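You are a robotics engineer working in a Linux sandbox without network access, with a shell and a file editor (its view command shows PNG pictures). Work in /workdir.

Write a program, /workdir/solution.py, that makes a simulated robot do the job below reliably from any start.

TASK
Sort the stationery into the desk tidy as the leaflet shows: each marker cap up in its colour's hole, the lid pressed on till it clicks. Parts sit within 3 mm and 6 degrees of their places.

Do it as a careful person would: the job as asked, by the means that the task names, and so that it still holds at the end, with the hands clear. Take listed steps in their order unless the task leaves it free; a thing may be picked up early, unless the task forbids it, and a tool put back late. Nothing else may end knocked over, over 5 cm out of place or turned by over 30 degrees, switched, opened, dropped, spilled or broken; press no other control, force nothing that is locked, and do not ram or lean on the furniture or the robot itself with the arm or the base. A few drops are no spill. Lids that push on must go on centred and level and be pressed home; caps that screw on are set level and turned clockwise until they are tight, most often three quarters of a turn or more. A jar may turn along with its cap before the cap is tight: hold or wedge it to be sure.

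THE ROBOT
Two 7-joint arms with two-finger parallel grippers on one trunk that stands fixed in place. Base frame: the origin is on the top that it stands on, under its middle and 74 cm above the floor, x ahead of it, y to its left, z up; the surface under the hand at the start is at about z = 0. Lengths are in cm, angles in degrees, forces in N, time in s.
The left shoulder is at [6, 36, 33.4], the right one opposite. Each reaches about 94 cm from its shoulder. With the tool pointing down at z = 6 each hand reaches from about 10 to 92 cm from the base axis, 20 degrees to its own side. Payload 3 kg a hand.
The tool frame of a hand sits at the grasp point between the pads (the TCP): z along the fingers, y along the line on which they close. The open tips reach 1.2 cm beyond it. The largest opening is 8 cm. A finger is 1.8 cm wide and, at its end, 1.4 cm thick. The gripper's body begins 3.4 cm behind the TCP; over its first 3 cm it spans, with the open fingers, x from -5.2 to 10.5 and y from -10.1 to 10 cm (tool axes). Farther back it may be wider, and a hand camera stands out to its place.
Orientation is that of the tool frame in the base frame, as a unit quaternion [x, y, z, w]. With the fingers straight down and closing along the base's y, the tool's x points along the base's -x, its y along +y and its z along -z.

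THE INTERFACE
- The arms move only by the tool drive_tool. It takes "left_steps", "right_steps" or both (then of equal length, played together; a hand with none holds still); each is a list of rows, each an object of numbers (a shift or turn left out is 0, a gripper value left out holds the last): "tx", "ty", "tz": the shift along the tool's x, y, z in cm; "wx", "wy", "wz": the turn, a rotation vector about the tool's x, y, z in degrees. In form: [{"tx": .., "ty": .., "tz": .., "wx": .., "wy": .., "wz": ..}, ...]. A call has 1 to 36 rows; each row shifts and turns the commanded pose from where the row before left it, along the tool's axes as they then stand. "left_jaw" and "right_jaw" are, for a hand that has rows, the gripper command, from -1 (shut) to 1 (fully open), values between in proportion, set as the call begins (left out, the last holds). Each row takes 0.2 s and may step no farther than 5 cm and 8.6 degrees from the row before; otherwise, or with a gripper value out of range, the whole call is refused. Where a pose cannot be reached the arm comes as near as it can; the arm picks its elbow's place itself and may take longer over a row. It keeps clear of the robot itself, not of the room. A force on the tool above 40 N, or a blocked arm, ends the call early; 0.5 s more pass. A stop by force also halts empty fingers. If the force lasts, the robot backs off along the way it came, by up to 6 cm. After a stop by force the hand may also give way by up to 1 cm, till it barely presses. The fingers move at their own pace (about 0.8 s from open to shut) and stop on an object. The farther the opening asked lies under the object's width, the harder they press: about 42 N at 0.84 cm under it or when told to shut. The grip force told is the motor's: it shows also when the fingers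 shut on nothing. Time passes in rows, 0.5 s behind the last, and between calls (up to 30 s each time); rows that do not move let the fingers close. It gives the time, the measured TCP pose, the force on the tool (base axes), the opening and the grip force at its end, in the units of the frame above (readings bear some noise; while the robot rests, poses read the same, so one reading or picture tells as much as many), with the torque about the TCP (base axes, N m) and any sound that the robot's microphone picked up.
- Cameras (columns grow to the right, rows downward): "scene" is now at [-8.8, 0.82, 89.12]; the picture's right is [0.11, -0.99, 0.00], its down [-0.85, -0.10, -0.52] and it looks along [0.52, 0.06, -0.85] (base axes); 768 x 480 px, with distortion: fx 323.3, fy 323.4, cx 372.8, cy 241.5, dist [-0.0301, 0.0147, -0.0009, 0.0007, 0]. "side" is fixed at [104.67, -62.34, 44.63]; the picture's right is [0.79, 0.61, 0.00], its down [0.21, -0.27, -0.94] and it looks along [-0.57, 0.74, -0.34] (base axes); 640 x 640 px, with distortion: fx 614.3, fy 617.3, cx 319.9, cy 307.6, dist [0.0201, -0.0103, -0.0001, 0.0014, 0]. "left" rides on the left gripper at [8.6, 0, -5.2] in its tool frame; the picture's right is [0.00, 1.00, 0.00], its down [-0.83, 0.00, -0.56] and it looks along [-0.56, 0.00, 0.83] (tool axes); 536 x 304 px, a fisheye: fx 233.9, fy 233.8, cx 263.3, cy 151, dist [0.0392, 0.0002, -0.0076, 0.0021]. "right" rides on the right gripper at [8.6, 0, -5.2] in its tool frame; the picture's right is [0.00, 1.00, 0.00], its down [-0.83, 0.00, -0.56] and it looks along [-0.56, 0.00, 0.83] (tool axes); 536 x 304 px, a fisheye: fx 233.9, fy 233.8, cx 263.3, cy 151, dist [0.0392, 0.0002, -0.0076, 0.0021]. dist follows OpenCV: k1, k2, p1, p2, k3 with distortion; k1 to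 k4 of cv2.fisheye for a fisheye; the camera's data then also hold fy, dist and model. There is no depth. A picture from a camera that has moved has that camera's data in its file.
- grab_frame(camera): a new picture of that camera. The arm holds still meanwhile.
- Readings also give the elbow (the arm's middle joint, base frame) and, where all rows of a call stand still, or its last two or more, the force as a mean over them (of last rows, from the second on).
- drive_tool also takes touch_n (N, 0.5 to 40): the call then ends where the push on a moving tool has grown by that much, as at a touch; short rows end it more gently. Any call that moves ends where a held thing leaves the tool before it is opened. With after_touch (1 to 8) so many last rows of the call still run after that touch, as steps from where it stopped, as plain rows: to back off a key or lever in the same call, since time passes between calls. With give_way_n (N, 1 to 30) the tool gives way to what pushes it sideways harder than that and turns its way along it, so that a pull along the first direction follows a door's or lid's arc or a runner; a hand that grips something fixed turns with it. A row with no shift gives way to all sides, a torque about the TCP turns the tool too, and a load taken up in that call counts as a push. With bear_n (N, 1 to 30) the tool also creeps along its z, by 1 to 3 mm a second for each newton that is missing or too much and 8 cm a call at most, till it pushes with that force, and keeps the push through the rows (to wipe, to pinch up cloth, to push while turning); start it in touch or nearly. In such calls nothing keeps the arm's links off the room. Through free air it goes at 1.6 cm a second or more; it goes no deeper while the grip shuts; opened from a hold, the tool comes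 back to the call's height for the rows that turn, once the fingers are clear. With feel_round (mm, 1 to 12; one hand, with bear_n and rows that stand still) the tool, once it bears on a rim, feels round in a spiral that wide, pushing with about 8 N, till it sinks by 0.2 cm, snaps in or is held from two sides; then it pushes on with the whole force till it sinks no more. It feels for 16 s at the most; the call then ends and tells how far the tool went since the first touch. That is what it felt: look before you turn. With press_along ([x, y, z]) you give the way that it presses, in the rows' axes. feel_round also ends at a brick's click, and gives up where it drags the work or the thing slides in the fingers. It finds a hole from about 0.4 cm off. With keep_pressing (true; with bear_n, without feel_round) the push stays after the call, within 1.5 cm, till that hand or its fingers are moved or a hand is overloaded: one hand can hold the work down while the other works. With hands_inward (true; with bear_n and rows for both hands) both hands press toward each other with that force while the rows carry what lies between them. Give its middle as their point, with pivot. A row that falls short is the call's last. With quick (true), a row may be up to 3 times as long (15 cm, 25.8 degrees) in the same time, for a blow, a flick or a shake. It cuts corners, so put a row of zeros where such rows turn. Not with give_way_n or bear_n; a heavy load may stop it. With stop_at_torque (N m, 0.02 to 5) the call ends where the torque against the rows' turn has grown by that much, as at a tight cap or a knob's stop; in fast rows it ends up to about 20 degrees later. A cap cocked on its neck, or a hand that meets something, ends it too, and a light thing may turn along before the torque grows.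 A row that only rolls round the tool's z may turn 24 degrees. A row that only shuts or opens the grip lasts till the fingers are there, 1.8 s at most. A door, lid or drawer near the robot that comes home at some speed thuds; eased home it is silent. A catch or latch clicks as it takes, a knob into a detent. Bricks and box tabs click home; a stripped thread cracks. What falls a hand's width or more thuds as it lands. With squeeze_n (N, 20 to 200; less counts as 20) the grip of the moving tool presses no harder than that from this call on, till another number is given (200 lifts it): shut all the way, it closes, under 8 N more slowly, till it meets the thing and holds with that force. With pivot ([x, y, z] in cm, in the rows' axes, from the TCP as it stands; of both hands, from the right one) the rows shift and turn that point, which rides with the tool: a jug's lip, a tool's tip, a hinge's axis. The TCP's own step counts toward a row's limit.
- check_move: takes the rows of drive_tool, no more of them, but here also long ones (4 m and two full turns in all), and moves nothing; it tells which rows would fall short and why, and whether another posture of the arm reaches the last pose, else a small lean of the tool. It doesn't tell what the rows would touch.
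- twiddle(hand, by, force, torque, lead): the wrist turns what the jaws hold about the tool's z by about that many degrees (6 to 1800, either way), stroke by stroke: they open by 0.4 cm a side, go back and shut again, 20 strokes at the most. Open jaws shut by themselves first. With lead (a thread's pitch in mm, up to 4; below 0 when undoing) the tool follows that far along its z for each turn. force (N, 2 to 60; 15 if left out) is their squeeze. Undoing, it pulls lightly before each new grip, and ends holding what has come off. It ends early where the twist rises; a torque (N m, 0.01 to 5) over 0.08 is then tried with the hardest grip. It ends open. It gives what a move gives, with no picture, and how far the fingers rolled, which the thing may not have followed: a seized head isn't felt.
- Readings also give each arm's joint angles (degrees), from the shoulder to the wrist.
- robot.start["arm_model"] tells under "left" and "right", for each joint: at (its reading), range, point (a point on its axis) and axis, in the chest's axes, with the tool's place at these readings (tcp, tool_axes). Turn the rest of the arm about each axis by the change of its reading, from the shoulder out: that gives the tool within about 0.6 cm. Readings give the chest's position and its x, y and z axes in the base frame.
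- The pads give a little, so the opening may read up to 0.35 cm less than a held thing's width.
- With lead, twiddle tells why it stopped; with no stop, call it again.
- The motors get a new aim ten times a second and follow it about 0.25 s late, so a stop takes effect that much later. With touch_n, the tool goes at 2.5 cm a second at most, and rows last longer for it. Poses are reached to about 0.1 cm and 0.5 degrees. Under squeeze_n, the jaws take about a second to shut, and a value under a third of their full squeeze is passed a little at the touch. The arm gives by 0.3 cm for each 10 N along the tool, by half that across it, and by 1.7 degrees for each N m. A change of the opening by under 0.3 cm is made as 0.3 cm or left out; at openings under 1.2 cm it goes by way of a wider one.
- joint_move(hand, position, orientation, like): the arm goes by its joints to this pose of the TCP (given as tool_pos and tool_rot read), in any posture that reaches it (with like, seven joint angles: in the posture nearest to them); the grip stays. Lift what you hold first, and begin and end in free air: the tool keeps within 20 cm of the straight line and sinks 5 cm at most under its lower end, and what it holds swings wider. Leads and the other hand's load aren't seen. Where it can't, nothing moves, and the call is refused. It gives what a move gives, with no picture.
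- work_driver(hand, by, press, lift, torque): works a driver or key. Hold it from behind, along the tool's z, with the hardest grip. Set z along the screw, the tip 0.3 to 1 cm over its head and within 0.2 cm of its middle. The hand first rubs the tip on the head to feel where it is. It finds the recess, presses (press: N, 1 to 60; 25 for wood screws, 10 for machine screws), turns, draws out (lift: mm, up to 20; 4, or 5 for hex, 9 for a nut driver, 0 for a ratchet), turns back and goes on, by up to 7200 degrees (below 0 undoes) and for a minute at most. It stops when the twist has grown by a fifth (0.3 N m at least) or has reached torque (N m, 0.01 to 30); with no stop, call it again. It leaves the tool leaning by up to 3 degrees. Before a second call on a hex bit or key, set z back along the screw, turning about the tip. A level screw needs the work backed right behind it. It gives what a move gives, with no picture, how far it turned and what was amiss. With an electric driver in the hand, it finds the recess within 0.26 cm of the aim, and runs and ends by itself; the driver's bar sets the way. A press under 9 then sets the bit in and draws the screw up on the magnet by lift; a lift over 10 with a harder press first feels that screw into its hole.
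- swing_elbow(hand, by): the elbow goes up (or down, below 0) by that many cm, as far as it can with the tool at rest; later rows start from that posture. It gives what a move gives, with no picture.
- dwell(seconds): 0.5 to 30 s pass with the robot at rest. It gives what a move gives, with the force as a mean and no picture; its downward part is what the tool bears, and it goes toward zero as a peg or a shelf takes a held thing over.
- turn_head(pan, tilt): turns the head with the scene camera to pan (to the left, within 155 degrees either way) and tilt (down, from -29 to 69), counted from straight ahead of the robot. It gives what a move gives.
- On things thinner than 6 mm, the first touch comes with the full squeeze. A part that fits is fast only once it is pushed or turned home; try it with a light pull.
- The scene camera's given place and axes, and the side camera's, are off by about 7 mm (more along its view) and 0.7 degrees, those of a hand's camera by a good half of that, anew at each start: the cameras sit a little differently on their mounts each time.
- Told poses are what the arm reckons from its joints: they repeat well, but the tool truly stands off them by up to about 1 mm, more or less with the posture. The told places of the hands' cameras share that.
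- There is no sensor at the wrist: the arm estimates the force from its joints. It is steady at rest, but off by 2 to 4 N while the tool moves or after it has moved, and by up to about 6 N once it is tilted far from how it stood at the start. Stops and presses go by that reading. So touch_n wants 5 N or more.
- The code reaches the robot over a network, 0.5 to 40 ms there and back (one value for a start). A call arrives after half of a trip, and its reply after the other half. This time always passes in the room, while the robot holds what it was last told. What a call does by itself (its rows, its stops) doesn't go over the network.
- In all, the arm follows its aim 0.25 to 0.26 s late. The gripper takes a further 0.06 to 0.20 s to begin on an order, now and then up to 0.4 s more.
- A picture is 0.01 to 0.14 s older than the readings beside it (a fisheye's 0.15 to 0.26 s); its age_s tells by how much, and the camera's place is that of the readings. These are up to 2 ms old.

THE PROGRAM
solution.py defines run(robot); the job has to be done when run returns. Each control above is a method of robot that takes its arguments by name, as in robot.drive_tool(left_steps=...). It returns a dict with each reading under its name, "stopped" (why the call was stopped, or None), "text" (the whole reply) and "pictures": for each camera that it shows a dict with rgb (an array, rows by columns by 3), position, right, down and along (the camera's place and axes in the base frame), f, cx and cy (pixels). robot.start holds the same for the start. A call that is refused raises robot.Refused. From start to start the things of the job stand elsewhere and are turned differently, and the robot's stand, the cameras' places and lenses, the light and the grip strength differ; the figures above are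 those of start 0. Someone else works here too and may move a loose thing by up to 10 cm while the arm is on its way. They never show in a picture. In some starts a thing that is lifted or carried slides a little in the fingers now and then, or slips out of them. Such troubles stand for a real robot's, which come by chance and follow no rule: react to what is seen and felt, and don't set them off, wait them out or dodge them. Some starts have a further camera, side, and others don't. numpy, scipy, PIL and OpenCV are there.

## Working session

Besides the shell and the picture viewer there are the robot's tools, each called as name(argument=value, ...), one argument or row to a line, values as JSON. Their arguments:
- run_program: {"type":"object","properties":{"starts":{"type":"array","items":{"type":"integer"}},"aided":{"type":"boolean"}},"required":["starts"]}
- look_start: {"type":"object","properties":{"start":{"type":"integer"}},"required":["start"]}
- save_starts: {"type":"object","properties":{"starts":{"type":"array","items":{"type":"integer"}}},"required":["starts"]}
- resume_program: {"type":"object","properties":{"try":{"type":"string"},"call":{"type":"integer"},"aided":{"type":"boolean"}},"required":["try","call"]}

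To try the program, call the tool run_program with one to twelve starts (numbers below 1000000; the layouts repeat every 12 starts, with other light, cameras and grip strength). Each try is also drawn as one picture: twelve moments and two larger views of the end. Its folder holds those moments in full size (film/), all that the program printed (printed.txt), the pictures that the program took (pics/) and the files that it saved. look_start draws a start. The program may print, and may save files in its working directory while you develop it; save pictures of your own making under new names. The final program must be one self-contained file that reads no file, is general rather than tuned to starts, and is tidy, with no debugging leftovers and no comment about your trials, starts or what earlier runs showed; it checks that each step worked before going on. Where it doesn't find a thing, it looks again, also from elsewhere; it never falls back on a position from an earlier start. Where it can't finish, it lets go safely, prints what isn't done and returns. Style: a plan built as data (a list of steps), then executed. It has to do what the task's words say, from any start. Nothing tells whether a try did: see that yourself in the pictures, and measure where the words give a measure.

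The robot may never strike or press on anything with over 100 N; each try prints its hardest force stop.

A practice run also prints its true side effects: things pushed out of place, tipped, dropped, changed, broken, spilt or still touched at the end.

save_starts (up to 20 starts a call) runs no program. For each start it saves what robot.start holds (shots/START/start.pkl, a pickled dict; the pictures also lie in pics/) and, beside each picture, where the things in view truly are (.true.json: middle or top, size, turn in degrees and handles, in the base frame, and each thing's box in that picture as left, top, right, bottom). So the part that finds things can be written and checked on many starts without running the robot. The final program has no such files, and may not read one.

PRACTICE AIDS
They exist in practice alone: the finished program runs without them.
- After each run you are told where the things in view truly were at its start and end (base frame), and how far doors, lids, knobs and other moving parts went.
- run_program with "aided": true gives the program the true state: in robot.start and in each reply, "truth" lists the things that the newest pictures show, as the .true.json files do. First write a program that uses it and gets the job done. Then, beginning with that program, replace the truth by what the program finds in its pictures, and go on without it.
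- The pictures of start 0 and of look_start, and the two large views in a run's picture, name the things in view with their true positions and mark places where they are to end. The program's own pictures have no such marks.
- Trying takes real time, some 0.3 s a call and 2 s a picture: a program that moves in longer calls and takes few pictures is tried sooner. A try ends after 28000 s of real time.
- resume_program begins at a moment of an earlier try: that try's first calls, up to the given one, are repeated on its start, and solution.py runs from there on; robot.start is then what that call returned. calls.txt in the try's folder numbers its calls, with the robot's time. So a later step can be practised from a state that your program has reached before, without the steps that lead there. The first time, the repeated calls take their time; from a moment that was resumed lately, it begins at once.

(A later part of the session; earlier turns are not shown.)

View /tmp/a.png

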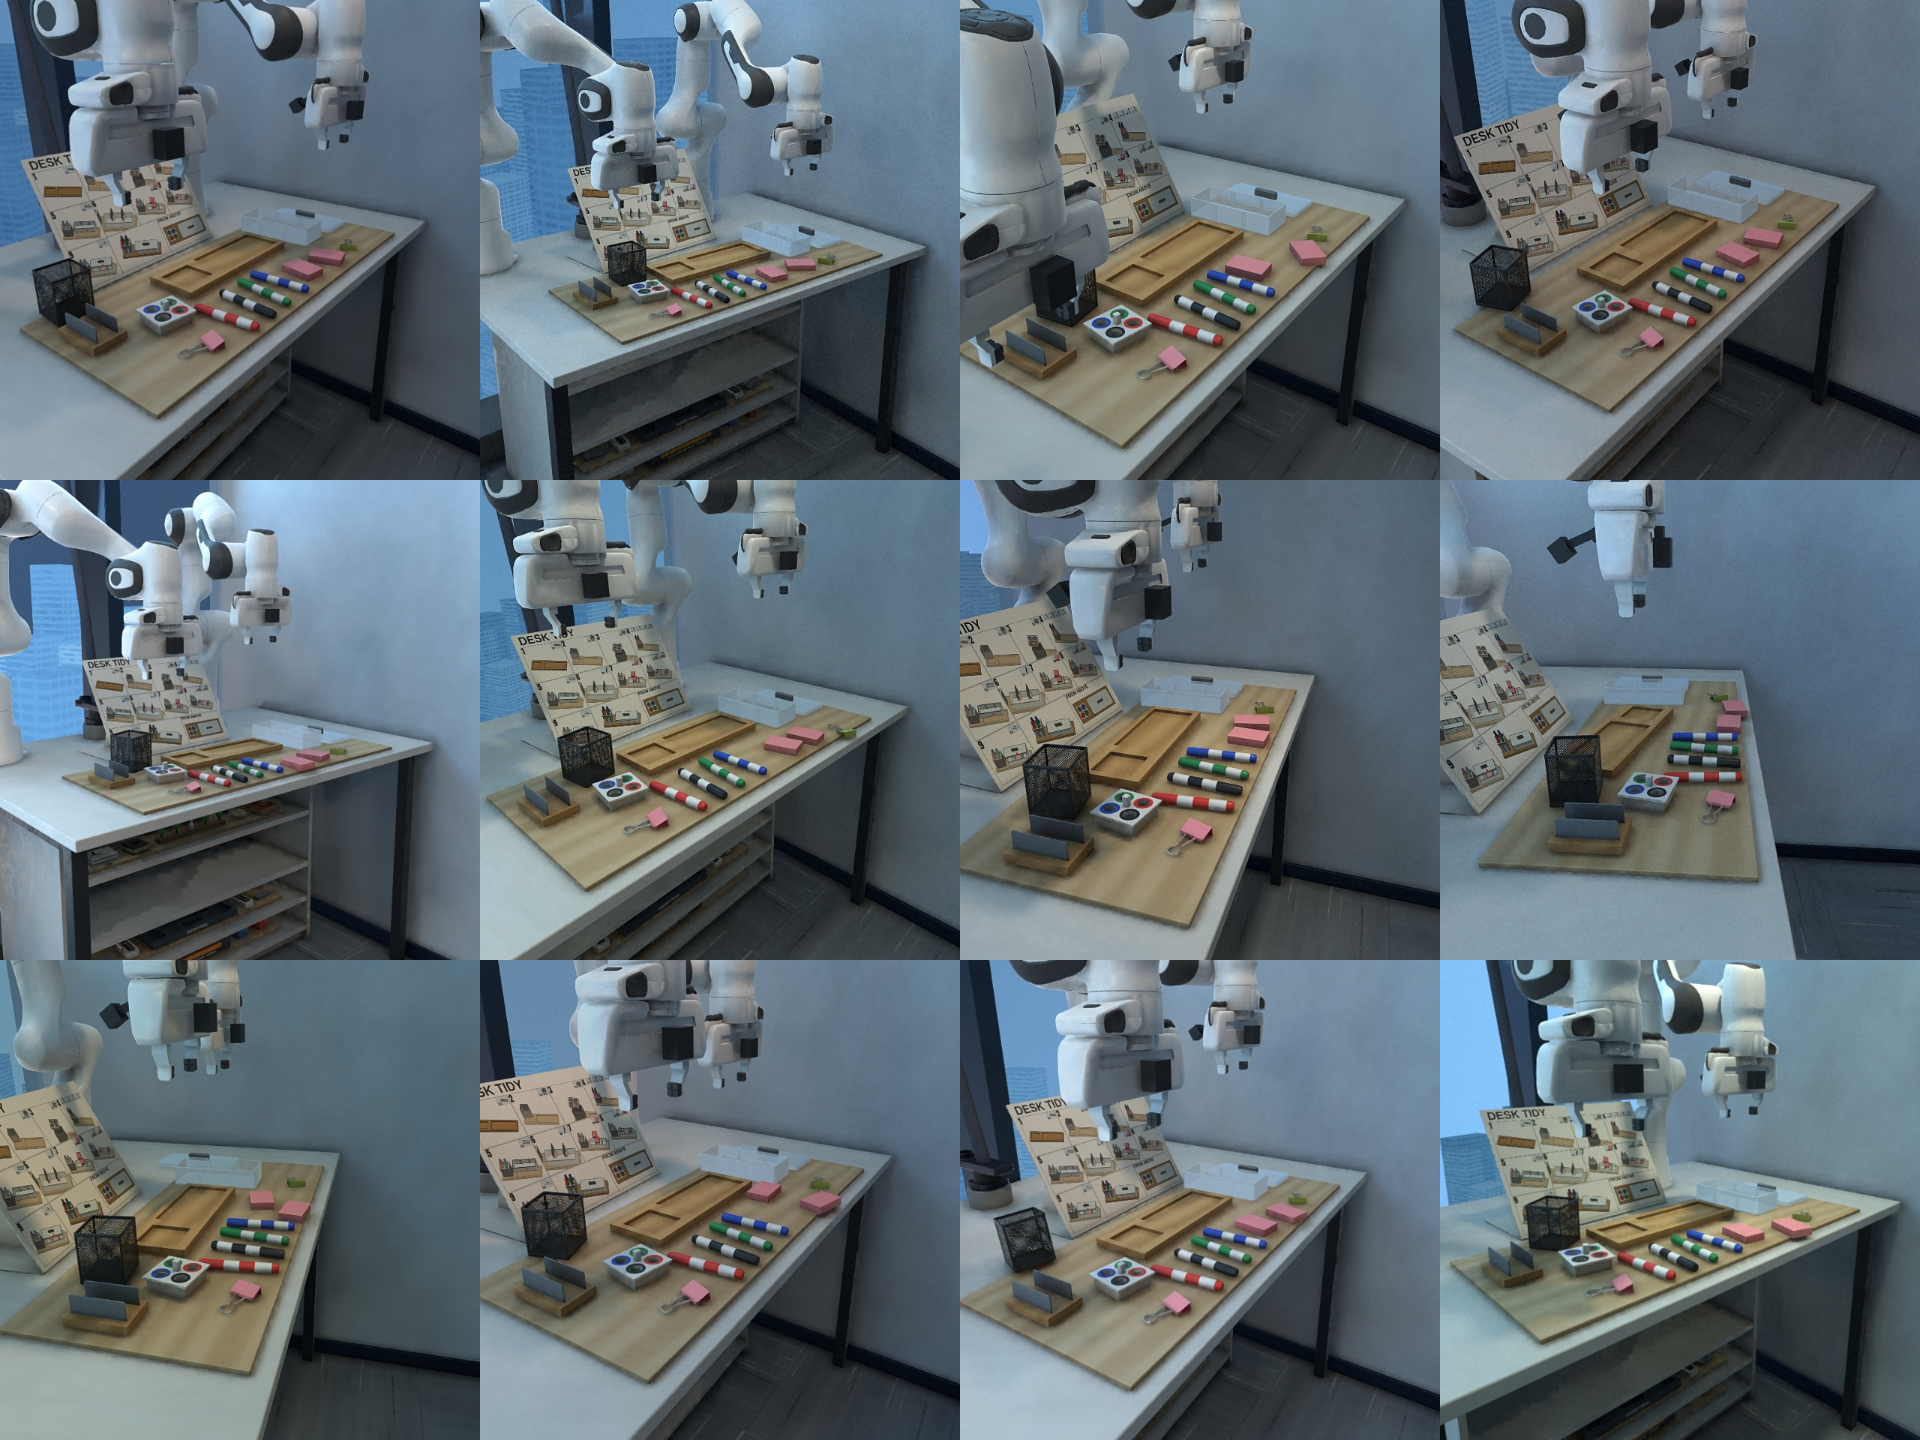

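View /tmp/b.png

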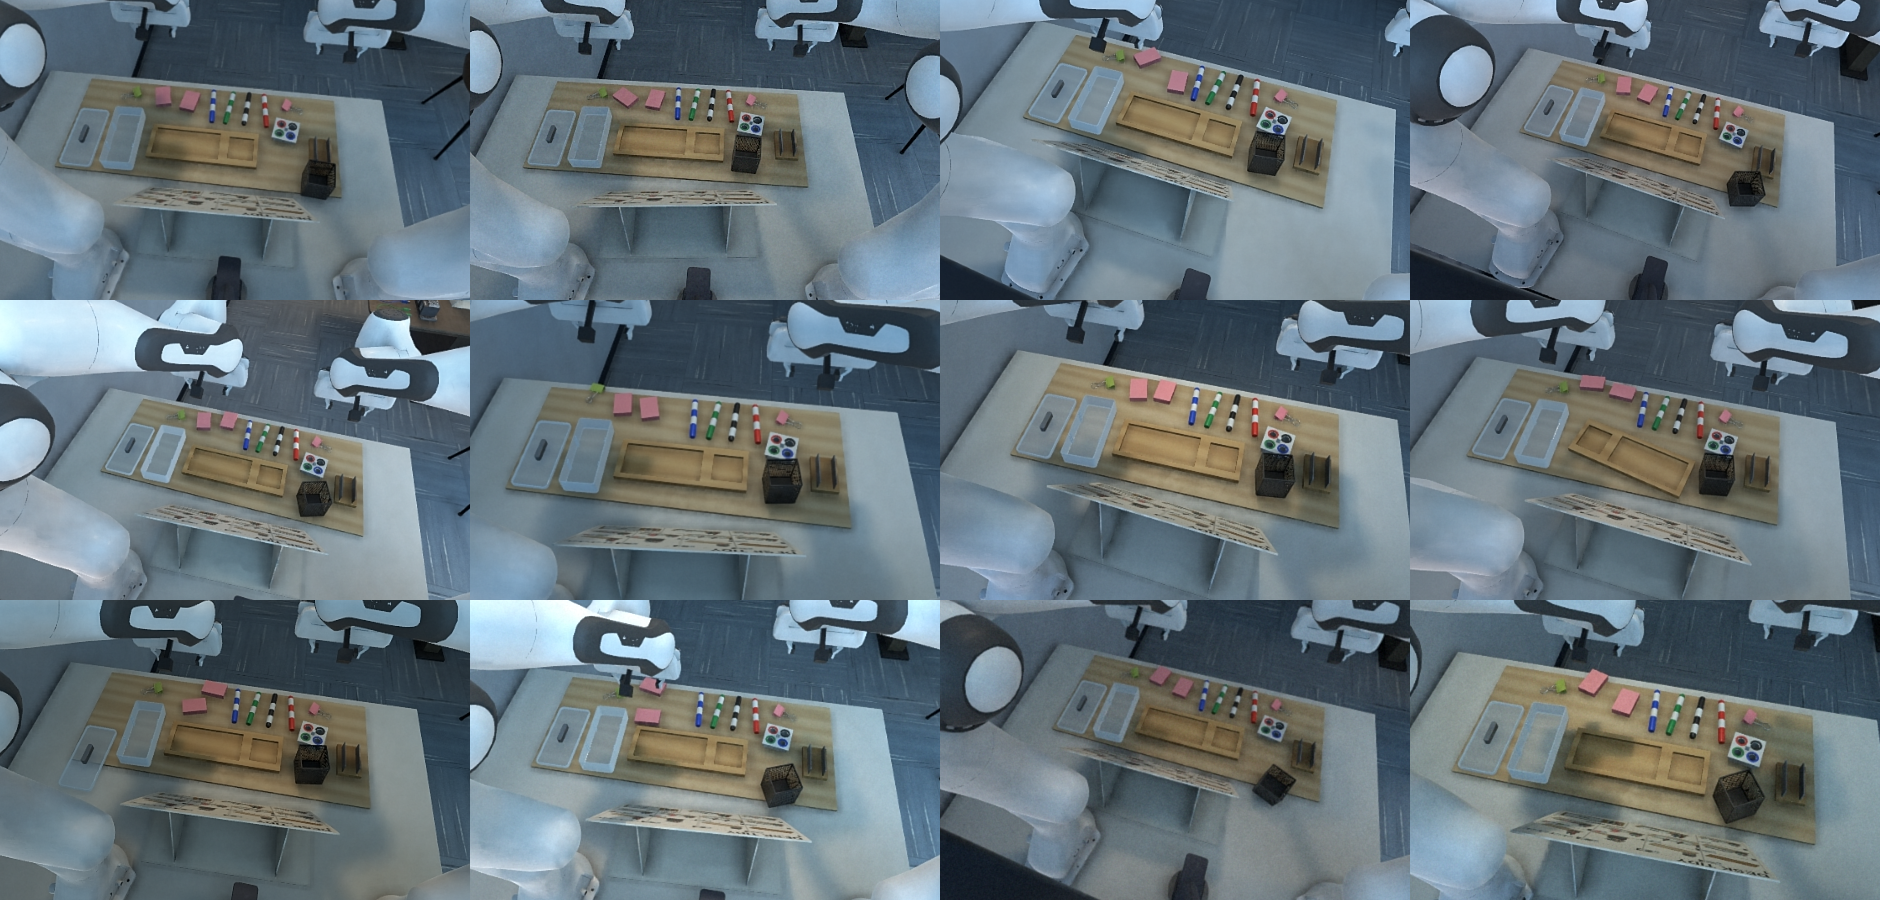

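```bash
cd /workdir; python3 -c "
import cv2,numpy as np
a=cv2.imread('shots/5/pics/000_side.png')[170:400,30:290]
b=cv2.imread('shots/9/pics/000_side.png')[120:350,0:260]
a=cv2.resize(a,None,fx=4,fy=4,interpolation=cv2.INTER_CUBIC);b=cv2.resize(b,None,fx=4,fy=4,interpolation=cv2.INTER_CUBIC)
cv2.imwrite('/tmp/a.png',np.hstack([a,b]))
"; cat shots/5/pics/000_side.json; cat shots/9/pics/000_side.json
```

```text
{"position": [118.36, -53.87, 44.95], "right": [0.7209, 0.6931, 0.0], "down": [0.24, -0.2497, -0.9381], "along": [-0.6502, 0.6763, -0.3463], "f": 592.4, "cx": 319.9, "cy": 307.6, "fy": 595.3, "dist": [0.0201, -0.0103, -0.0001, 0.0014, 0], "model": "radial", "age_s": 0.061}{"position": [101.04, -65.15, 43.65], "right": [0.8504, 0.5262, 0.0], "down": [0.1981, -0.3202, -0.9264], "along": [-0.4875, 0.7878, -0.3765], "f": 655.8, "cx": 319.9, "cy": 307.6, "fy": 659.0, "dist": [0.0201, -0.0103, -0.0001, 0.0014, 0], "model": "radial", "age_s": 0.022}
```

View /tmp/a.png

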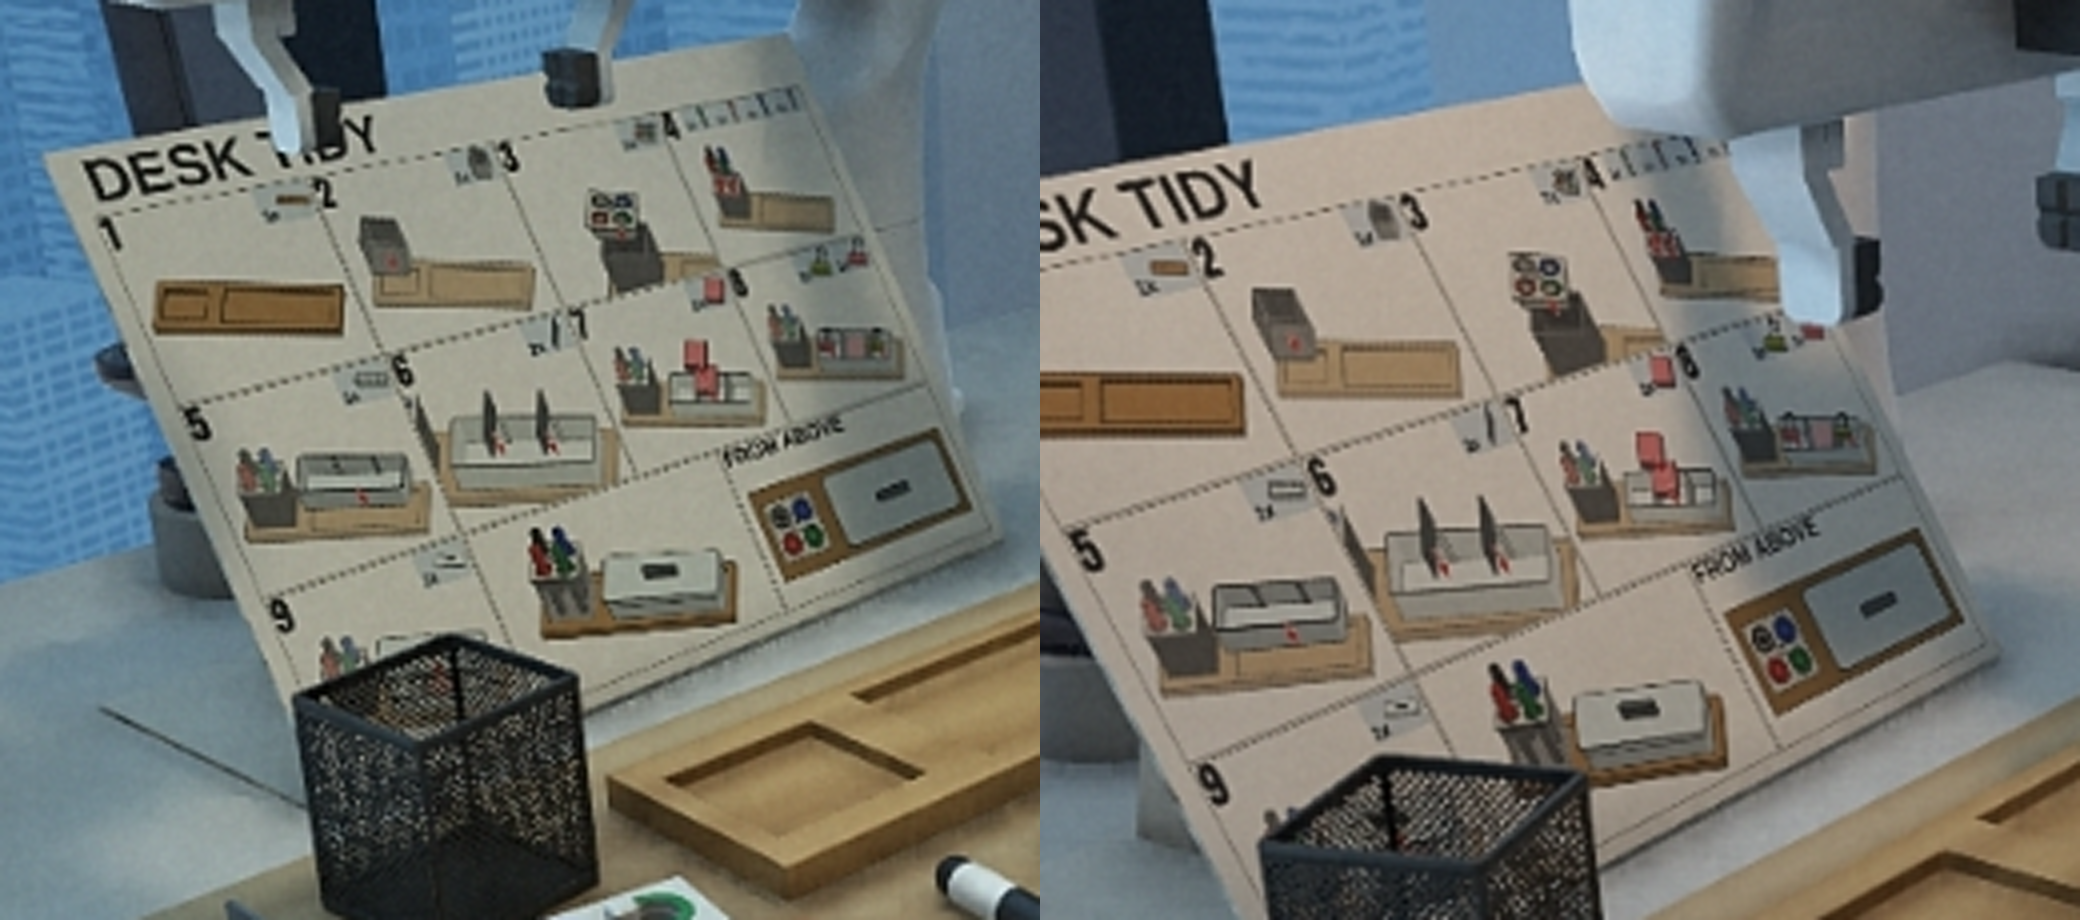

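```bash
mkdir -p /workdir/dev; cd /workdir; cat > dev/cam.py <<'EOF'
import numpy as np, cv2, json
class Cam:
    def __init__(s,d):
        s.p=np.array(d['position'],float)
        R=np.array([d['right'],d['down'],d['along']],float).T
        u,_,vt=np.linalg.svd(R); s.R=u@vt
        s.fx=d['f']; s.fy=d.get('fy',d['f']); s.cx=d['cx']; s.cy=d['cy']; s.k=np.array(d['dist'],float); s.fish=d['model']=='fisheye'
    def proj(s,P):
        q=(np.asarray(P,float)-s.p)@s.R
        x,y,z=q[...,0],q[...,1],q[...,2]; k=s.k
        if s.fish:
            r=np.hypot(x,y)+1e-12; t=np.arctan2(r,z); t2=t*t
            d=t*(1+t2*(k[0]+t2*(k[1]+t2*(k[2]+t2*k[3]))))/r
            a,b=x*d,y*d
        else:
            x=x/z;y=y/z;r2=x*x+y*y;d=1+r2*(k[0]+r2*(k[1]+r2*k[4]))
            a=x*d+2*k[2]*x*y+k[3]*(r2+2*x*x); b=y*d+k[2]*(r2+2*y*y)+2*k[3]*x*y
        return np.stack([a*s.fx+s.cx,b*s.fy+s.cy],-1)
    def ray(s,uv):
        uv=np.asarray(uv,float); K=np.array([[s.fx,0,s.cx],[0,s.fy,s.cy],[0,0,1]])
        f=cv2.fisheye.undistortPoints if s.fish else cv2.undistortPoints
        n=f(uv.reshape(-1,1,2),K,s.k).reshape(-1,2)
        d=np.c_[n,np.ones(len(n))]@s.R.T
        d/=np.linalg.norm(d,axis=1,keepdims=True)
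        return d.reshape(uv.shape[:-1]+(3,))
    def onz(s,uv,z):
        d=s.ray(uv); return s.p+d*((z-s.p[2])/d[...,2])[...,None]
def load(path):
    return Cam(json.load(open(path[:-4]+'.json'))), cv2.imread(path)
def tri(obs):
    A=np.zeros((3,3));b=np.zeros(3)
    for c,uv in obs:
        d=c.ray(uv);M=np.eye(3)-np.outer(d,d);A+=M;b+=M@c.p
    return np.linalg.solve(A,b)
def rect(cam,img,o,ex,ey,w,h,res,interp=cv2.INTER_CUBIC):
    u,v=np.meshgrid((np.arange(int(w*res))+.5)/res,(np.arange(int(h*res))+.5)/res)
    P=np.array(o)+u[...,None]*np.array(ex)+v[...,None]*np.array(ey)
    m=cam.proj(P).astype(np.float32)
    return cv2.remap(img,m[...,0],m[...,1],interp)
EOF
cd dev; python3 -c "
from cam import *
c,i=load('../shots/5/pics/000_scene.png'); cv2.imwrite('/tmp/a.png',cv2.resize(i[150:420,160:560],None,fx=4,fy=4,interpolation=cv2.INTER_CUBIC))
"
```

```text
(no output)
```

View /tmp/a.png

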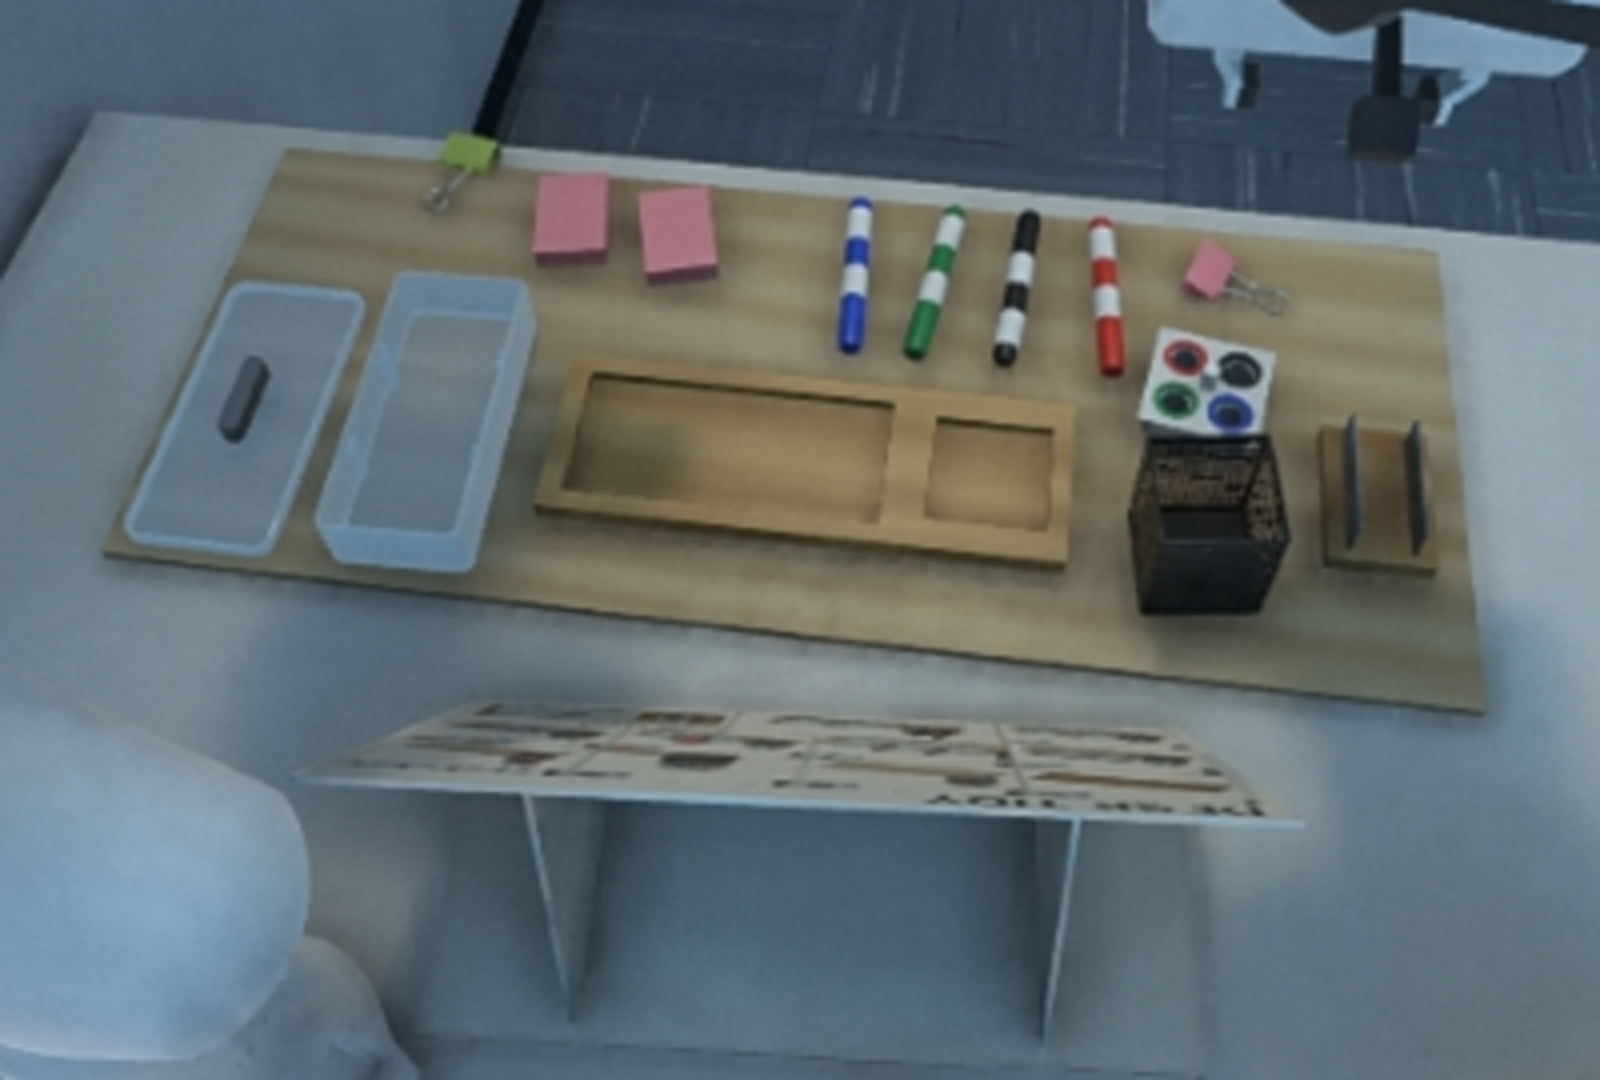

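```bash
cd /workdir/dev; python3 -c "
from cam import *
c,i=load('../shots/5/pics/000_scene.png'); d,j=load('../shots/5/pics/000_side.png')
S=lambda x,y:np.array([160+x/4-.375,150+y/4-.375]); D=lambda x,y:np.array([30+x/4-.375,170+y/4-.375])
print(tri([(c,S(1302,824)),(d,D(45,155))]))
print(tri([(c,S(295,778)),(d,D(790,33))]))
print(tri([(c,S(478,700)),(d,D(1003,540))]))
print(c.onz(S(1178,728),0))
print('table',c.onz(S(95,113),0),c.onz(S(1600,245),0))
print('board',c.onz(S(288,150),0.9),c.onz(S(1438,252),0.9),c.onz(S(1485,708),0.9),c.onz(S(103,550),0.9))
"
```

```text
[ 16.56870968 -14.55516323  26.0369554 ]
[12.66261031 27.01577191 26.60866754]
[27.54833939 28.42426324  0.65377986]
[ 31.95369234 -13.06175312   0.        ]
table [71.94777731 72.40533513  0.        ] [ 74.07621504 -43.29886669   0.        ]
board [69.36128758 55.25469313  0.9       ] [ 70.94564234 -31.00316192   0.9       ] [ 35.2492534 -31.1164924   0.9      ] [34.23532938 55.16837625  0.9       ]
```

```bash
cd /workdir; cat > dev/explib.py <<'EOF'
import numpy as np, cv2, pickle, time
from scipy.spatial.transform import Rotation as Rot
CAMP=np.array([8.6,0,-5.2])
def down(yaw=0,pitch=0,roll=0):
    # yaw about base z; pitch>0 swings the fingers toward tool -x (away from the camera)
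    return Rot.from_euler('z',yaw,degrees=True).as_matrix()@np.diag([-1.,1,-1])@Rot.from_euler('y',-pitch,degrees=True).as_matrix()@Rot.from_euler('x',roll,degrees=True).as_matrix()
class Bot:
    def __init__(s,robot):
        s.r=robot; s.last=robot.start
    def pose(s,h):
        return np.array(s.last[h+'_tool_pos'],float),Rot.from_quat(s.last[h+'_tool_rot']).as_matrix()
    def rows(s,h,way,step=3.0,turn=7.0):
        p,R=s.pose(h); rows=[]
        for q,Q in way:
            q=np.array(q,float); w=Rot.from_matrix(R.T@Q).as_rotvec()
            n=int(max(1,np.ceil(np.linalg.norm(q-p)/step),np.ceil(np.degrees(np.linalg.norm(w))/turn)))
            d=(q-p)/n; dR=Rot.from_rotvec(w/n).as_matrix(); wd=np.degrees(w/n)
            for i in range(n):
                t=R.T@d; rows.append(dict(tx=t[0],ty=t[1],tz=t[2],wx=wd[0],wy=wd[1],wz=wd[2])); R=R@dR
            p=q
        return [{k:float(v) for k,v in r.items()} for r in rows]
    def go(s,h,*way,step=3.0,turn=7.0,jaw=None,**kw):
        rows=s.rows(h,way,step,turn)
        for i in range(0,len(rows),36):
            a={h+'_steps':rows[i:i+36]}
            if jaw is not None: a[h+'_jaw']=jaw
            s.last=s.r.drive_tool(**a,**kw)
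            if s.last['stopped']: print('STOP',s.last['stopped']); break
        p,R=s.pose(h)
        print('go',h,np.round(way[-1][0],2),'err',np.round(p-way[-1][0],2),round(np.degrees(Rot.from_matrix(R.T@way[-1][1]).magnitude()),2),s.last[h+'_joint angles'],s.last[h+'_wrist_force'],'t',s.last['time'])
        return s.last
    def snap(s,c):
        r=s.r.grab_frame(camera=c); return r
def campose(target,R,dist):
    al=R@np.array([-0.5634,0,0.8262])
    return np.array(target)-dist*al-R@CAMP,R
EOF
cat > dev/e1.py <<'EOF'
def run(robot):
    b=Bot(robot)
    r=b.go('right',([55,-5,30],down(90)))
    print(r['text'], list(r['pictures']), list(r))
    r=b.snap('right'); print(r['text'], list(r['pictures']), list(r))
    b.go('left',([55,45,32],down(0)))
    b.go('right',([50,-5,30],down(175)))
    n=np.array([0.863,0.08,0.5]); ey=np.array([-0.093,0.996,0]); up=np.cross(n,ey); c=np.array([22.2,7,13.3])
    print(up)
    R=down(184,26)
    for v,u in [(9,-14),(9,-5),(9,5),(9,14),(1,14),(1,5),(1,-5),(1,-14),(-5,-14),(-5,-5),(-5,5),(-5,14)]:
        b.go('right',campose(c+ey*u+up*v,R,19))
        b.snap('right')
        b.go('right',campose(c+ey*(u+0.7)+up*(v+0.4),R,19))
        b.snap('right')
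    b.go('right',([50,-5,30],down(175)))
    b.go('right',([55,-20,30],down(90)),([55,-20,30],down(0)))
    for t in [(42.5,-13.2,6),(54.5,-13.7,3),(48,-24.7,3),(65,-16.2,1.4),(62.7,-4,1.7),(62.7,8,1.7),(46.5,0,2),(46.5,12,2)]:
        b.go('right',campose(t,down(0,-20),22 if t[2]<5 else 19))
        b.snap('right')
    b.go('right',([55,-20,30],down(0)))
    for t in [(46.5,22,2),(46,36.8,3),(46,50,2),(64.5,28,2),(66,41,2)]:
        b.go('left',campose(t,down(0,-20),20))
        b.snap('left')
    b.snap('scene')
EOF
cat dev/explib.py dev/e1.py > solution.py
```

```text
(no output)
```

run_program(
  starts=[5],
  aided=true,
)

```text
start 5: the program ran to its end; ended at 69 s after 82 calls; force stops 0; side effects: none; picture: runs/002_start5/film.png
truly, at the start (base frame, cm): bamboo base middle [46.5, 11.8, 1.8], turned 90.0 degrees; mesh pot middle [42.5, -13.2, 5.4], turned 98.0 degrees; marker grid middle [54.5, -13.7, 3.1], turned 170.0 degrees; red flipchart marker middle [62.8, -6.9, 1.7], turned 96.0 degrees; black flipchart marker middle [62.7, -0.6, 1.7], turned -94.0 degrees; green flipchart marker middle [62.6, 5.1, 1.7], turned 83.0 degrees; blue flipchart marker middle [62.6, 10.9, 1.7], turned 94.0 degrees; frosted case middle [46.0, 36.8, 3.2], turned -178.0 degrees; divider middle [48.0, -26.7, 3.4], turned 90.0 degrees; memo block middle [64.5, 24.1, 1.8], turned -74.0 degrees; divider middle [48.0, -22.7, 3.4], turned 90.0 degrees; memo block middle [65.2, 32.1, 1.8], turned 101.0 degrees; big pink clip middle [65.0, -16.2, 1.4], turned 160.0 degrees; big green clip middle [68.7, 42.3, 1.2], turned 75.0 degrees; frosted lid middle [46.0, 50.0, 2.3], turned -180.0 degrees; slotted block middle [48.0, -24.7, 1.7], turned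 90.0 degrees
truly, at the end (base frame, cm): bamboo base middle [46.5, 11.8, 1.8], turned 90.0 degrees; mesh pot middle [42.5, -13.2, 5.4], turned 98.0 degrees; marker grid middle [54.5, -13.7, 3.1], turned 170.0 degrees; red flipchart marker middle [62.8, -6.9, 1.7], turned 96.0 degrees; black flipchart marker middle [62.7, -0.6, 1.7], turned -94.0 degrees; green flipchart marker middle [62.6, 5.1, 1.7], turned 83.0 degrees; blue flipchart marker middle [62.6, 10.9, 1.7], turned 94.0 degrees; frosted case middle [46.0, 36.8, 3.2], turned -178.0 degrees; divider middle [48.0, -26.7, 3.4], turned 90.0 degrees; memo block middle [64.5, 24.1, 1.8], turned -74.0 degrees; divider middle [48.0, -22.7, 3.4], turned 90.0 degrees; memo block middle [65.2, 32.1, 1.8], turned 101.0 degrees; big pink clip middle [65.0, -16.2, 1.4], turned 160.0 degrees; big green clip middle [68.7, 42.3, 1.2], turned 75.0 degrees; frosted lid middle [46.0, 50.0, 2.3], turned -180.0 degrees; slotted block middle [48.0, -24.7, 1.7], turned 90.0 degrees
.9] [0.9, 0.5, -0.9] t 29.6
go right [30.7  12.67 17.48] err [-0.02  0.03 -0.07] 0.56 [35.9, 21.7, 22.6, 114.9, 14.3, 61.8, -134.4] [0.4, 1.2, -0.9] t 30.9
go right [30.44 13.34 17.82] err [ 0.05 -0.05 -0.01] 0.3 [36.0, 21.7, 22.9, 114.4, 14.7, 61.9, -134.3] [1.2, 0.2, -1.6] t 31.7
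go right [29.87 21.63 17.48] err [0.07 0.02 0.06] 0.24 [41.8, 33.2, 23.4, 97.8, 10.3, 65.2, -126.4] [0.0, -1.3, 0.0] t 32.9
go right [29.6  22.31 17.82] err [-0.05 -0.08 -0.03] 0.26 [42.2, 33.6, 23.6, 97.0, 10.3, 65.4, -125.7] [-0.8, 0.4, 0.7] t 33.6
go right [50 -5 30] err [-0.14 -0.09 -0.05] 0.61 [23.1, 0.2, 12.0, 123.2, 0.4, 56.8, -139.7] [0.9, 0.5, -0.5] t 36.8
go right [ 55 -20  30] err [0.07 0.09 0.01] 0.38 [10.7, -3.3, 7.5, 127.4, 0.1, 55.9, 18.2] [-0.1, -0.8, 1.2] t 42.5
go right [ 44.11 -13.2   16.58] err [-0.01  0.06  0.04] 0.18 [15.5, 6.9, 12.4, 134.8, 9.4, 56.4, 21.4] [1.7, -0.4, -1.6] t 44.4
go right [ 55.37 -13.7   16.49] err [-0.   -0.02 -0.  ] 0.26 [16.5, 21.4, 5.8, 113.2, 6.1, 64.2, 18.6] [1.1, 0.8, -1.2] t 45.8
go right [ 48.87 -24.7   16.49] err [-0.04 -0.03  0.05] 0.39 [10.9, 7.4, 2.2, 133.7, 5.2, 58.2, 9.6] [1.6, 1.8, -1.5] t 47.3
go right [ 65.87 -16.2   14.89] err [ 0.07  0.12 -0.16] 0.37 [14.1, 37.9, 3.5, 88.6, 3.4, 72.9, 15.6] [1.3, 1.5, -0.5] t 49.2
go right [63.57 -4.   15.19] err [-0.09  0.08 -0.  ] 0.26 [21.7, 41.7, 6.7, 81.8, 4.6, 74.7, 25.4] [0.6, 1.2, -1.2] t 50.9
go right [63.57  8.   15.19] err [ 0.12 -0.16  0.09] 0.26 [29.8, 57.5, 8.4, 54.2, 4.3, 85.2, 34.4] [0.4, 0.6, 0.2] t 52.2
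go right [47.37  0.   15.49] err [-0.08  0.09 -0.05] 0.55 [27.1, 22.1, 11.3, 115.0, 9.4, 59.0, 32.2] [2.0, -0.5, -0.3] t 54.2
go right [47.37 12.   15.49] err [-0.03  0.13 -0.03] 0.47 [34.5, 35.4, 13.2, 94.0, 7.5, 65.9, 42.4] [1.4, 1.1, -0.3] t 55.5
go right [ 55 -20  30] err [ 0.02 -0.15 -0.15] 0.53 [16.6, -3.5, 1.2, 128.0, 0.6, 55.3, 17.3] [0.7, 0.5, -0.3] t 58.7
go left [47.87 22.   13.55] err [-0.04 -0.02 -0.01] 0.38 [9.4, 11.0, 7.3, 134.4, 5.0, 54.2, 13.2] [-0.3, 1.6, 0.2] t 61.4
go left [47.37 36.8  14.55] err [ 0.01  0.11 -0.06] 0.36 [-0.1, 6.3, -1.0, 139.2, 0.0, 54.5, -1.3] [0.7, 0.1, 0.5] t 63.0
go left [47.37 50.   13.55] err [-0.08  0.   -0.06] 0.26 [-8.4, 10.3, -8.5, 135.7, -5.0, 53.5, -13.5] [-0.2, -0.4, 1.0] t 64.5
go left [65.87 28.   13.55] err [ 0.18 -0.07 -0.03] 0.49 [5.6, 35.0, 1.7, 95.4, 1.1, 69.8, 6.6] [-0.2, 1.1, 0.2] t 67.1
go left [67.37 41.   13.55] err [-0.11  0.02 -0.02] 0.41 [-2.7, 36.4, -1.9, 93.0, -0.1, 70.7, -4.1] [0.5, 1.1, 1.1] t 68.6
```

```bash
cd /workdir; ls runs/002_start5 runs/002_start5/pics runs/002_start5/film; head -c 5000 runs/002_start5/printed.txt; head runs/002_start5/calls.txt | cut -c1-300
```

```text
runs/002_start5:
calls.txt
film
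film.png
pics
printed.txt
solution.py

runs/002_start5/film:
00_0s.png
01_5s.png
02_11s.png
03_23s.png
04_29s.png
05_37s.png
06_42s.png
07_49s.png
08_56s.png
09_67s.png
10_69s.png
11_69s.png

runs/002_start5/pics:
000_left.json
000_left.png
000_right.json
000_right.png
000_scene.json
000_scene.png
000_side.json
000_side.png
002_right.json
002_right.png
008_right.json
008_right.png
010_right.json
010_right.png
012_right.json
012_right.png
014_right.json
014_right.png
016_right.json
016_right.png
018_right.json
018_right.png
021_right.json
021_right.png
023_right.json
023_right.png
025_right.json
025_right.png
027_right.json
027_right.png
029_right.json
029_right.png
031_right.json
031_right.png
034_right.json
034_right.png
036_right.json
036_right.png
038_right.json
038_right.png
040_right.json
040_right.png
042_right.json
042_right.png
044_right.json
044_right.png
047_right.json
047_right.png
049_right.json
049_right.png
051_right.json
051_right.png
053_right.json
053_right.png
055_right.json
055_right.png
057_right.json
057_right.png
063_right.json
063_right.png
065_right.json
065_right.png
067_right.json
067_right.png
070_right.json
070_right.png
072_right.json
072_right.png
074_right.json
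074_right.png
076_right.json
076_right.png
079_right.json
079_right.png
083_left.json
083_left.png
085_left.json
085_left.png
087_left.json
087_left.png
090_left.json
090_left.png
092_left.json
092_left.png
093_scene.json
093_scene.png
go right [55 -5 30] err [-0.05  0.04 -0.08] 0.3 [22.9, 7.3, 9.8, 114.4, -1.7, 58.5, -56.7] [-0.2, 0.3, 0.0] t 3.2
time: 3.2
left_tool_pos: [56.53, 28.46, 35.51]
left_tool_rot: [0.0, 1.0, 0.0, 0.001]
left_wrist_force: [-0.2, 0.0, 0.2]
left_wrist_torque: [0.01, -0.01, -0.01]
left_opening: 8.0
left_gripper_force: 0.0
left_joint angles: [4.5, -7.3, 3.9, 123.5, 0.5, 63.6, 8.1]
left_elbow: [10.11, 35.12, 65.82]
right_tool_pos: [54.95, -4.96, 29.92]
right_tool_rot: [0.708, -0.706, 0.002, 0.001]
right_wrist_force: [-0.2, 0.3, 0.0]
right_wrist_torque: [0.01, -0.06, -0.05]
right_opening: 8.0
right_gripper_force: 0.1
right_joint angles: [22.9, 7.3, 9.8, 114.4, -1.7, 58.5, -56.7]
right_elbow: [16.61, -30.01, 63.7]
right joints allow a turn about the tool's z of: [170.0, -150.0]
chest position: [-0.01, -0.01, 33.41]
chest axes: [[1.0, 0.0, 0.0], [0.0, 1.0, 0.0], [0.0, 0.0, 1.0]]
head pan, tilt: [7.8, 54.3] [] ['stopped', 'text', 'time', 'left_tool_pos', 'left_tool_rot', 'left_wrist_force', 'left_wrist_torque', 'left_opening', 'left_gripper_force', 'left_joint angles', 'left_elbow', 'right_tool_pos', 'right_tool_rot', 'right_wrist_force', 'right_wrist_torque', 'right_opening', 'right_gripper_force', 'right_joint angles', 'right_elbow', "right joints allow a turn about the tool's z of", 'chest position', 'chest axes', 'head pan, tilt', 'truth', 'pictures']
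taken ['right'] ['stopped', 'text', 'taken', 'truth', 'pictures']
go left [55 45 32] err [-0.05  0.08  0.03] 0.0 [-3.7, -7.7, -6.6, 129.3, -1.0, 58.3, -9.7] [-0.9, -1.3, -0.8] t 5.1
go right [50 -5 30] err [ 0.03 -0.03 -0.04] 0.23 [21.1, 0.5, 14.1, 122.9, 0.0, 56.8, -139.9] [-0.5, 1.9, -1.2] t 8.4
[-0.498    -0.0465    0.866988]
go right [25.5  -6.91 29.62] err [ 0.01 -0.08 -0.05] 0.5 [30.4, -21.9, 15.6, 144.6, 22.7, 78.1, -149.1] [-0.2, -0.1, -0.1] t 10.8
go right [25.23 -6.23 29.96] err [ 0.02  0.02 -0.  ] 0.47 [30.8, -21.1, 16.3, 143.3, 22.6, 78.7, -148.0] [0.5, 0.5, -0.6] t 11.5
go right [24.66  2.05 29.62] err [ 0.01  0.02 -0.04] 0.41 [33.6, -9.9, 21.0, 133.4, 24.1, 75.2, -140.4] [1.7, 0.2, 0.4] t 12.8
go right [24.4   2.73 29.96] err [ 0.   -0.06  0.01] 0.24 [33.9, -9.8, 21.5, 132.7, 24.1, 75.1, -139.4] [-0.6, 0.4, -0.8] t 13.6
go right [23.73 12.01 29.62] err [-0.02  0.06  0.  ] 0.2 [37.1, 4.3, 25.7, 118.6, 21.0, 72.8, -129.9] [-0.3, -0.1, -1.0] t 14.9
go right [23.47 12.69 29.96] err [-0.02 -0.02  0.01] 0.5 [37.3, 5.0, 25.9, 117.3, 21.1, 73.5, -129.6] [0.1, 0.8, -1.2] t 15.7
go right [22.89 20.98 29.62] err [0.02 0.06 0.03] 0.26 [41.9, 18.4, 27.7, 101.9, 15.7, 73.4, -120.9] [2.2, 1.9, -1.0] t 16.9
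go right [22.63 21.66 29.96] err [-0.01 -0.04  0.06] 0.36 [42.3, 18.9, 27.9, 100.8, 15.5, 73.7, -120.1] [2.2, 1.0, -1.6] t 17.6
go right [26.88 21.35 22.68] err [ 0.06  0.02 -0.03] 0.28 [41.2, 26.8, 26.0, 100.3, 12.2, 68.6, -123.8] [1.5, 1.2, -1.0] t 18.8
go right [26.61 22.03 23.03] err [-0.02 -0.02 -0.05] 0.21 [41.5, 27.1, 26.2, 99.6, 12.2, 68.4, -123.3] [0.9, 1.5, -2.1] t 19.5
go right [27.71 12.39 22.68] err [-0.05 -0.03  0.09] 0.18 [33.8, 13.5, 26.6, 118.1, 17.0, 65.4, -132.6] [-0.1, 1.6, -1.2] t 20.9
go right [27.45 13.07 23.03] err [ 0.01  0.01 -0.03] 0.2 [34.4, 14.4, 26.8, 116.7, 16.5, 65.9, -131.6] [1.2, 0.9, -0.5] t 21.6
go right [28.64  2.43 22.68] err [ 0.07 -0.05 -0.03] 0.18 [28.1, 0.7, 24.3, 133.0, 20.8, 65.5, -143.4] [0.6, 0.4, -0.1] t 22.9
go right [28.38  3.11 23.03] err [-0.08  0.02  0.04] 0.54 [28.5, 1.2, 24.7, 131.8, 20.7, 66.5, -142.7] [2.7, 0.2, -0.7] t 23.7
go right [29.48 -6.54 22.68] err [-0.01  0.01 -0.02] 0.19 [24.3, -9.4, 19.6, 143.6, 21.0, 67.7, -152.7] [1.0, -0.6, -0.9] t 25.1
go right [29.22 -5.86 23.03] err [0.06 0.02 0.  ] 0.21 [24.7, -9.2, 20.0, 142.9, 21.3, 68.1, -151.9] [0.8, 1.8, -0.7] t 25.8
go right [32.47 -6.26 17.48] err [-0.04 -0.03 -0.02] 0.15 [23.2, 0.8, 19.0, 141.6, 18.1, 59.8, -153.8] [0.5, 1.7, -0.1] t 26.9
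go right [32.21 -5.58 17.82] err [0.   0.07 0.04] 0.26 [23.7, 0.7, 19.5, 141.0, 18.3, 60.1, -152.9] [0.0, 0.4, 0.2] t 27.7
go right [31.63  2.71 17.48] err [-0.09 -0.02 -0.04] 0.51 [27.8, 10.1, 22.9, 130.6, 16.8, 59.8, -144.3] [1.5, 0.4, -1.2] t 28.9
go right [31.37  3.38 17.82] err [-0.02 -0.    0.03] 0.36 [28.0, 10.0, 23.3, 130.1, 17.6, 59.7, -143.9] [0.9, 0.5, -0.9] t 29.6
go right [30.7  12.67 17.48] err [-0.02  0.03 -0.07] 0.56 [35.9, 21.7, 22.6, 114.9, 14.3, 61.8, -134.4] [0.4, 1.2, -0.9] t 30.9
go right [30.44 13.34 17.82] err [ 0.05 -0.05 -0.01] 0.3 [36.0, 21.7, 22.9, 114.4, 14.7, 61.9, -134.3] [1.2, 0.2, -1.6] t 31.7
go right [29.87 21.63 17.48] err [0.07 0.02 0.06] 0.24 [41.8, 33.2, 23.4, 97.8, 10.3, 65.2, -126.4] [0.0, -1.3, 0.0] t 32.9
go right [29.6  22.31 17.82] err [-0.05 -0.08 -0.03] 0.26 [42.2, 33.6, 23.6, 97.0, 10.3, 65.4, -125.7] [-0.8, 0.4, 0.7] t 33.6
go right [50 -5 30] err [-0.14 -0.09 -0.05] 0.61 [23.1, 0.2, 12.0, 123.2, 0.4, 56.8, -139.7] [0.9, 0.5, -0.5] t 36.8
go right [ 55 -20  30] err [0.07 0.09 0.01] 0.38 [10.7, -3.3, 7.5, 127.4, 0.1, 55.9, 18.2] [-0.1, -0.8, 1.2] t 42.5
go right [ 44.11 -11 3.2 s drive_tool
2 3.2 s grab_frame
3 5.1 s drive_tool
4 8.4 s drive_tool
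5 10.8 s drive_tool
6 10.8 s grab_frame
7 11.5 s drive_tool
8 11.5 s grab_frame
9 12.8 s drive_tool
10 12.9 s grab_frame
```

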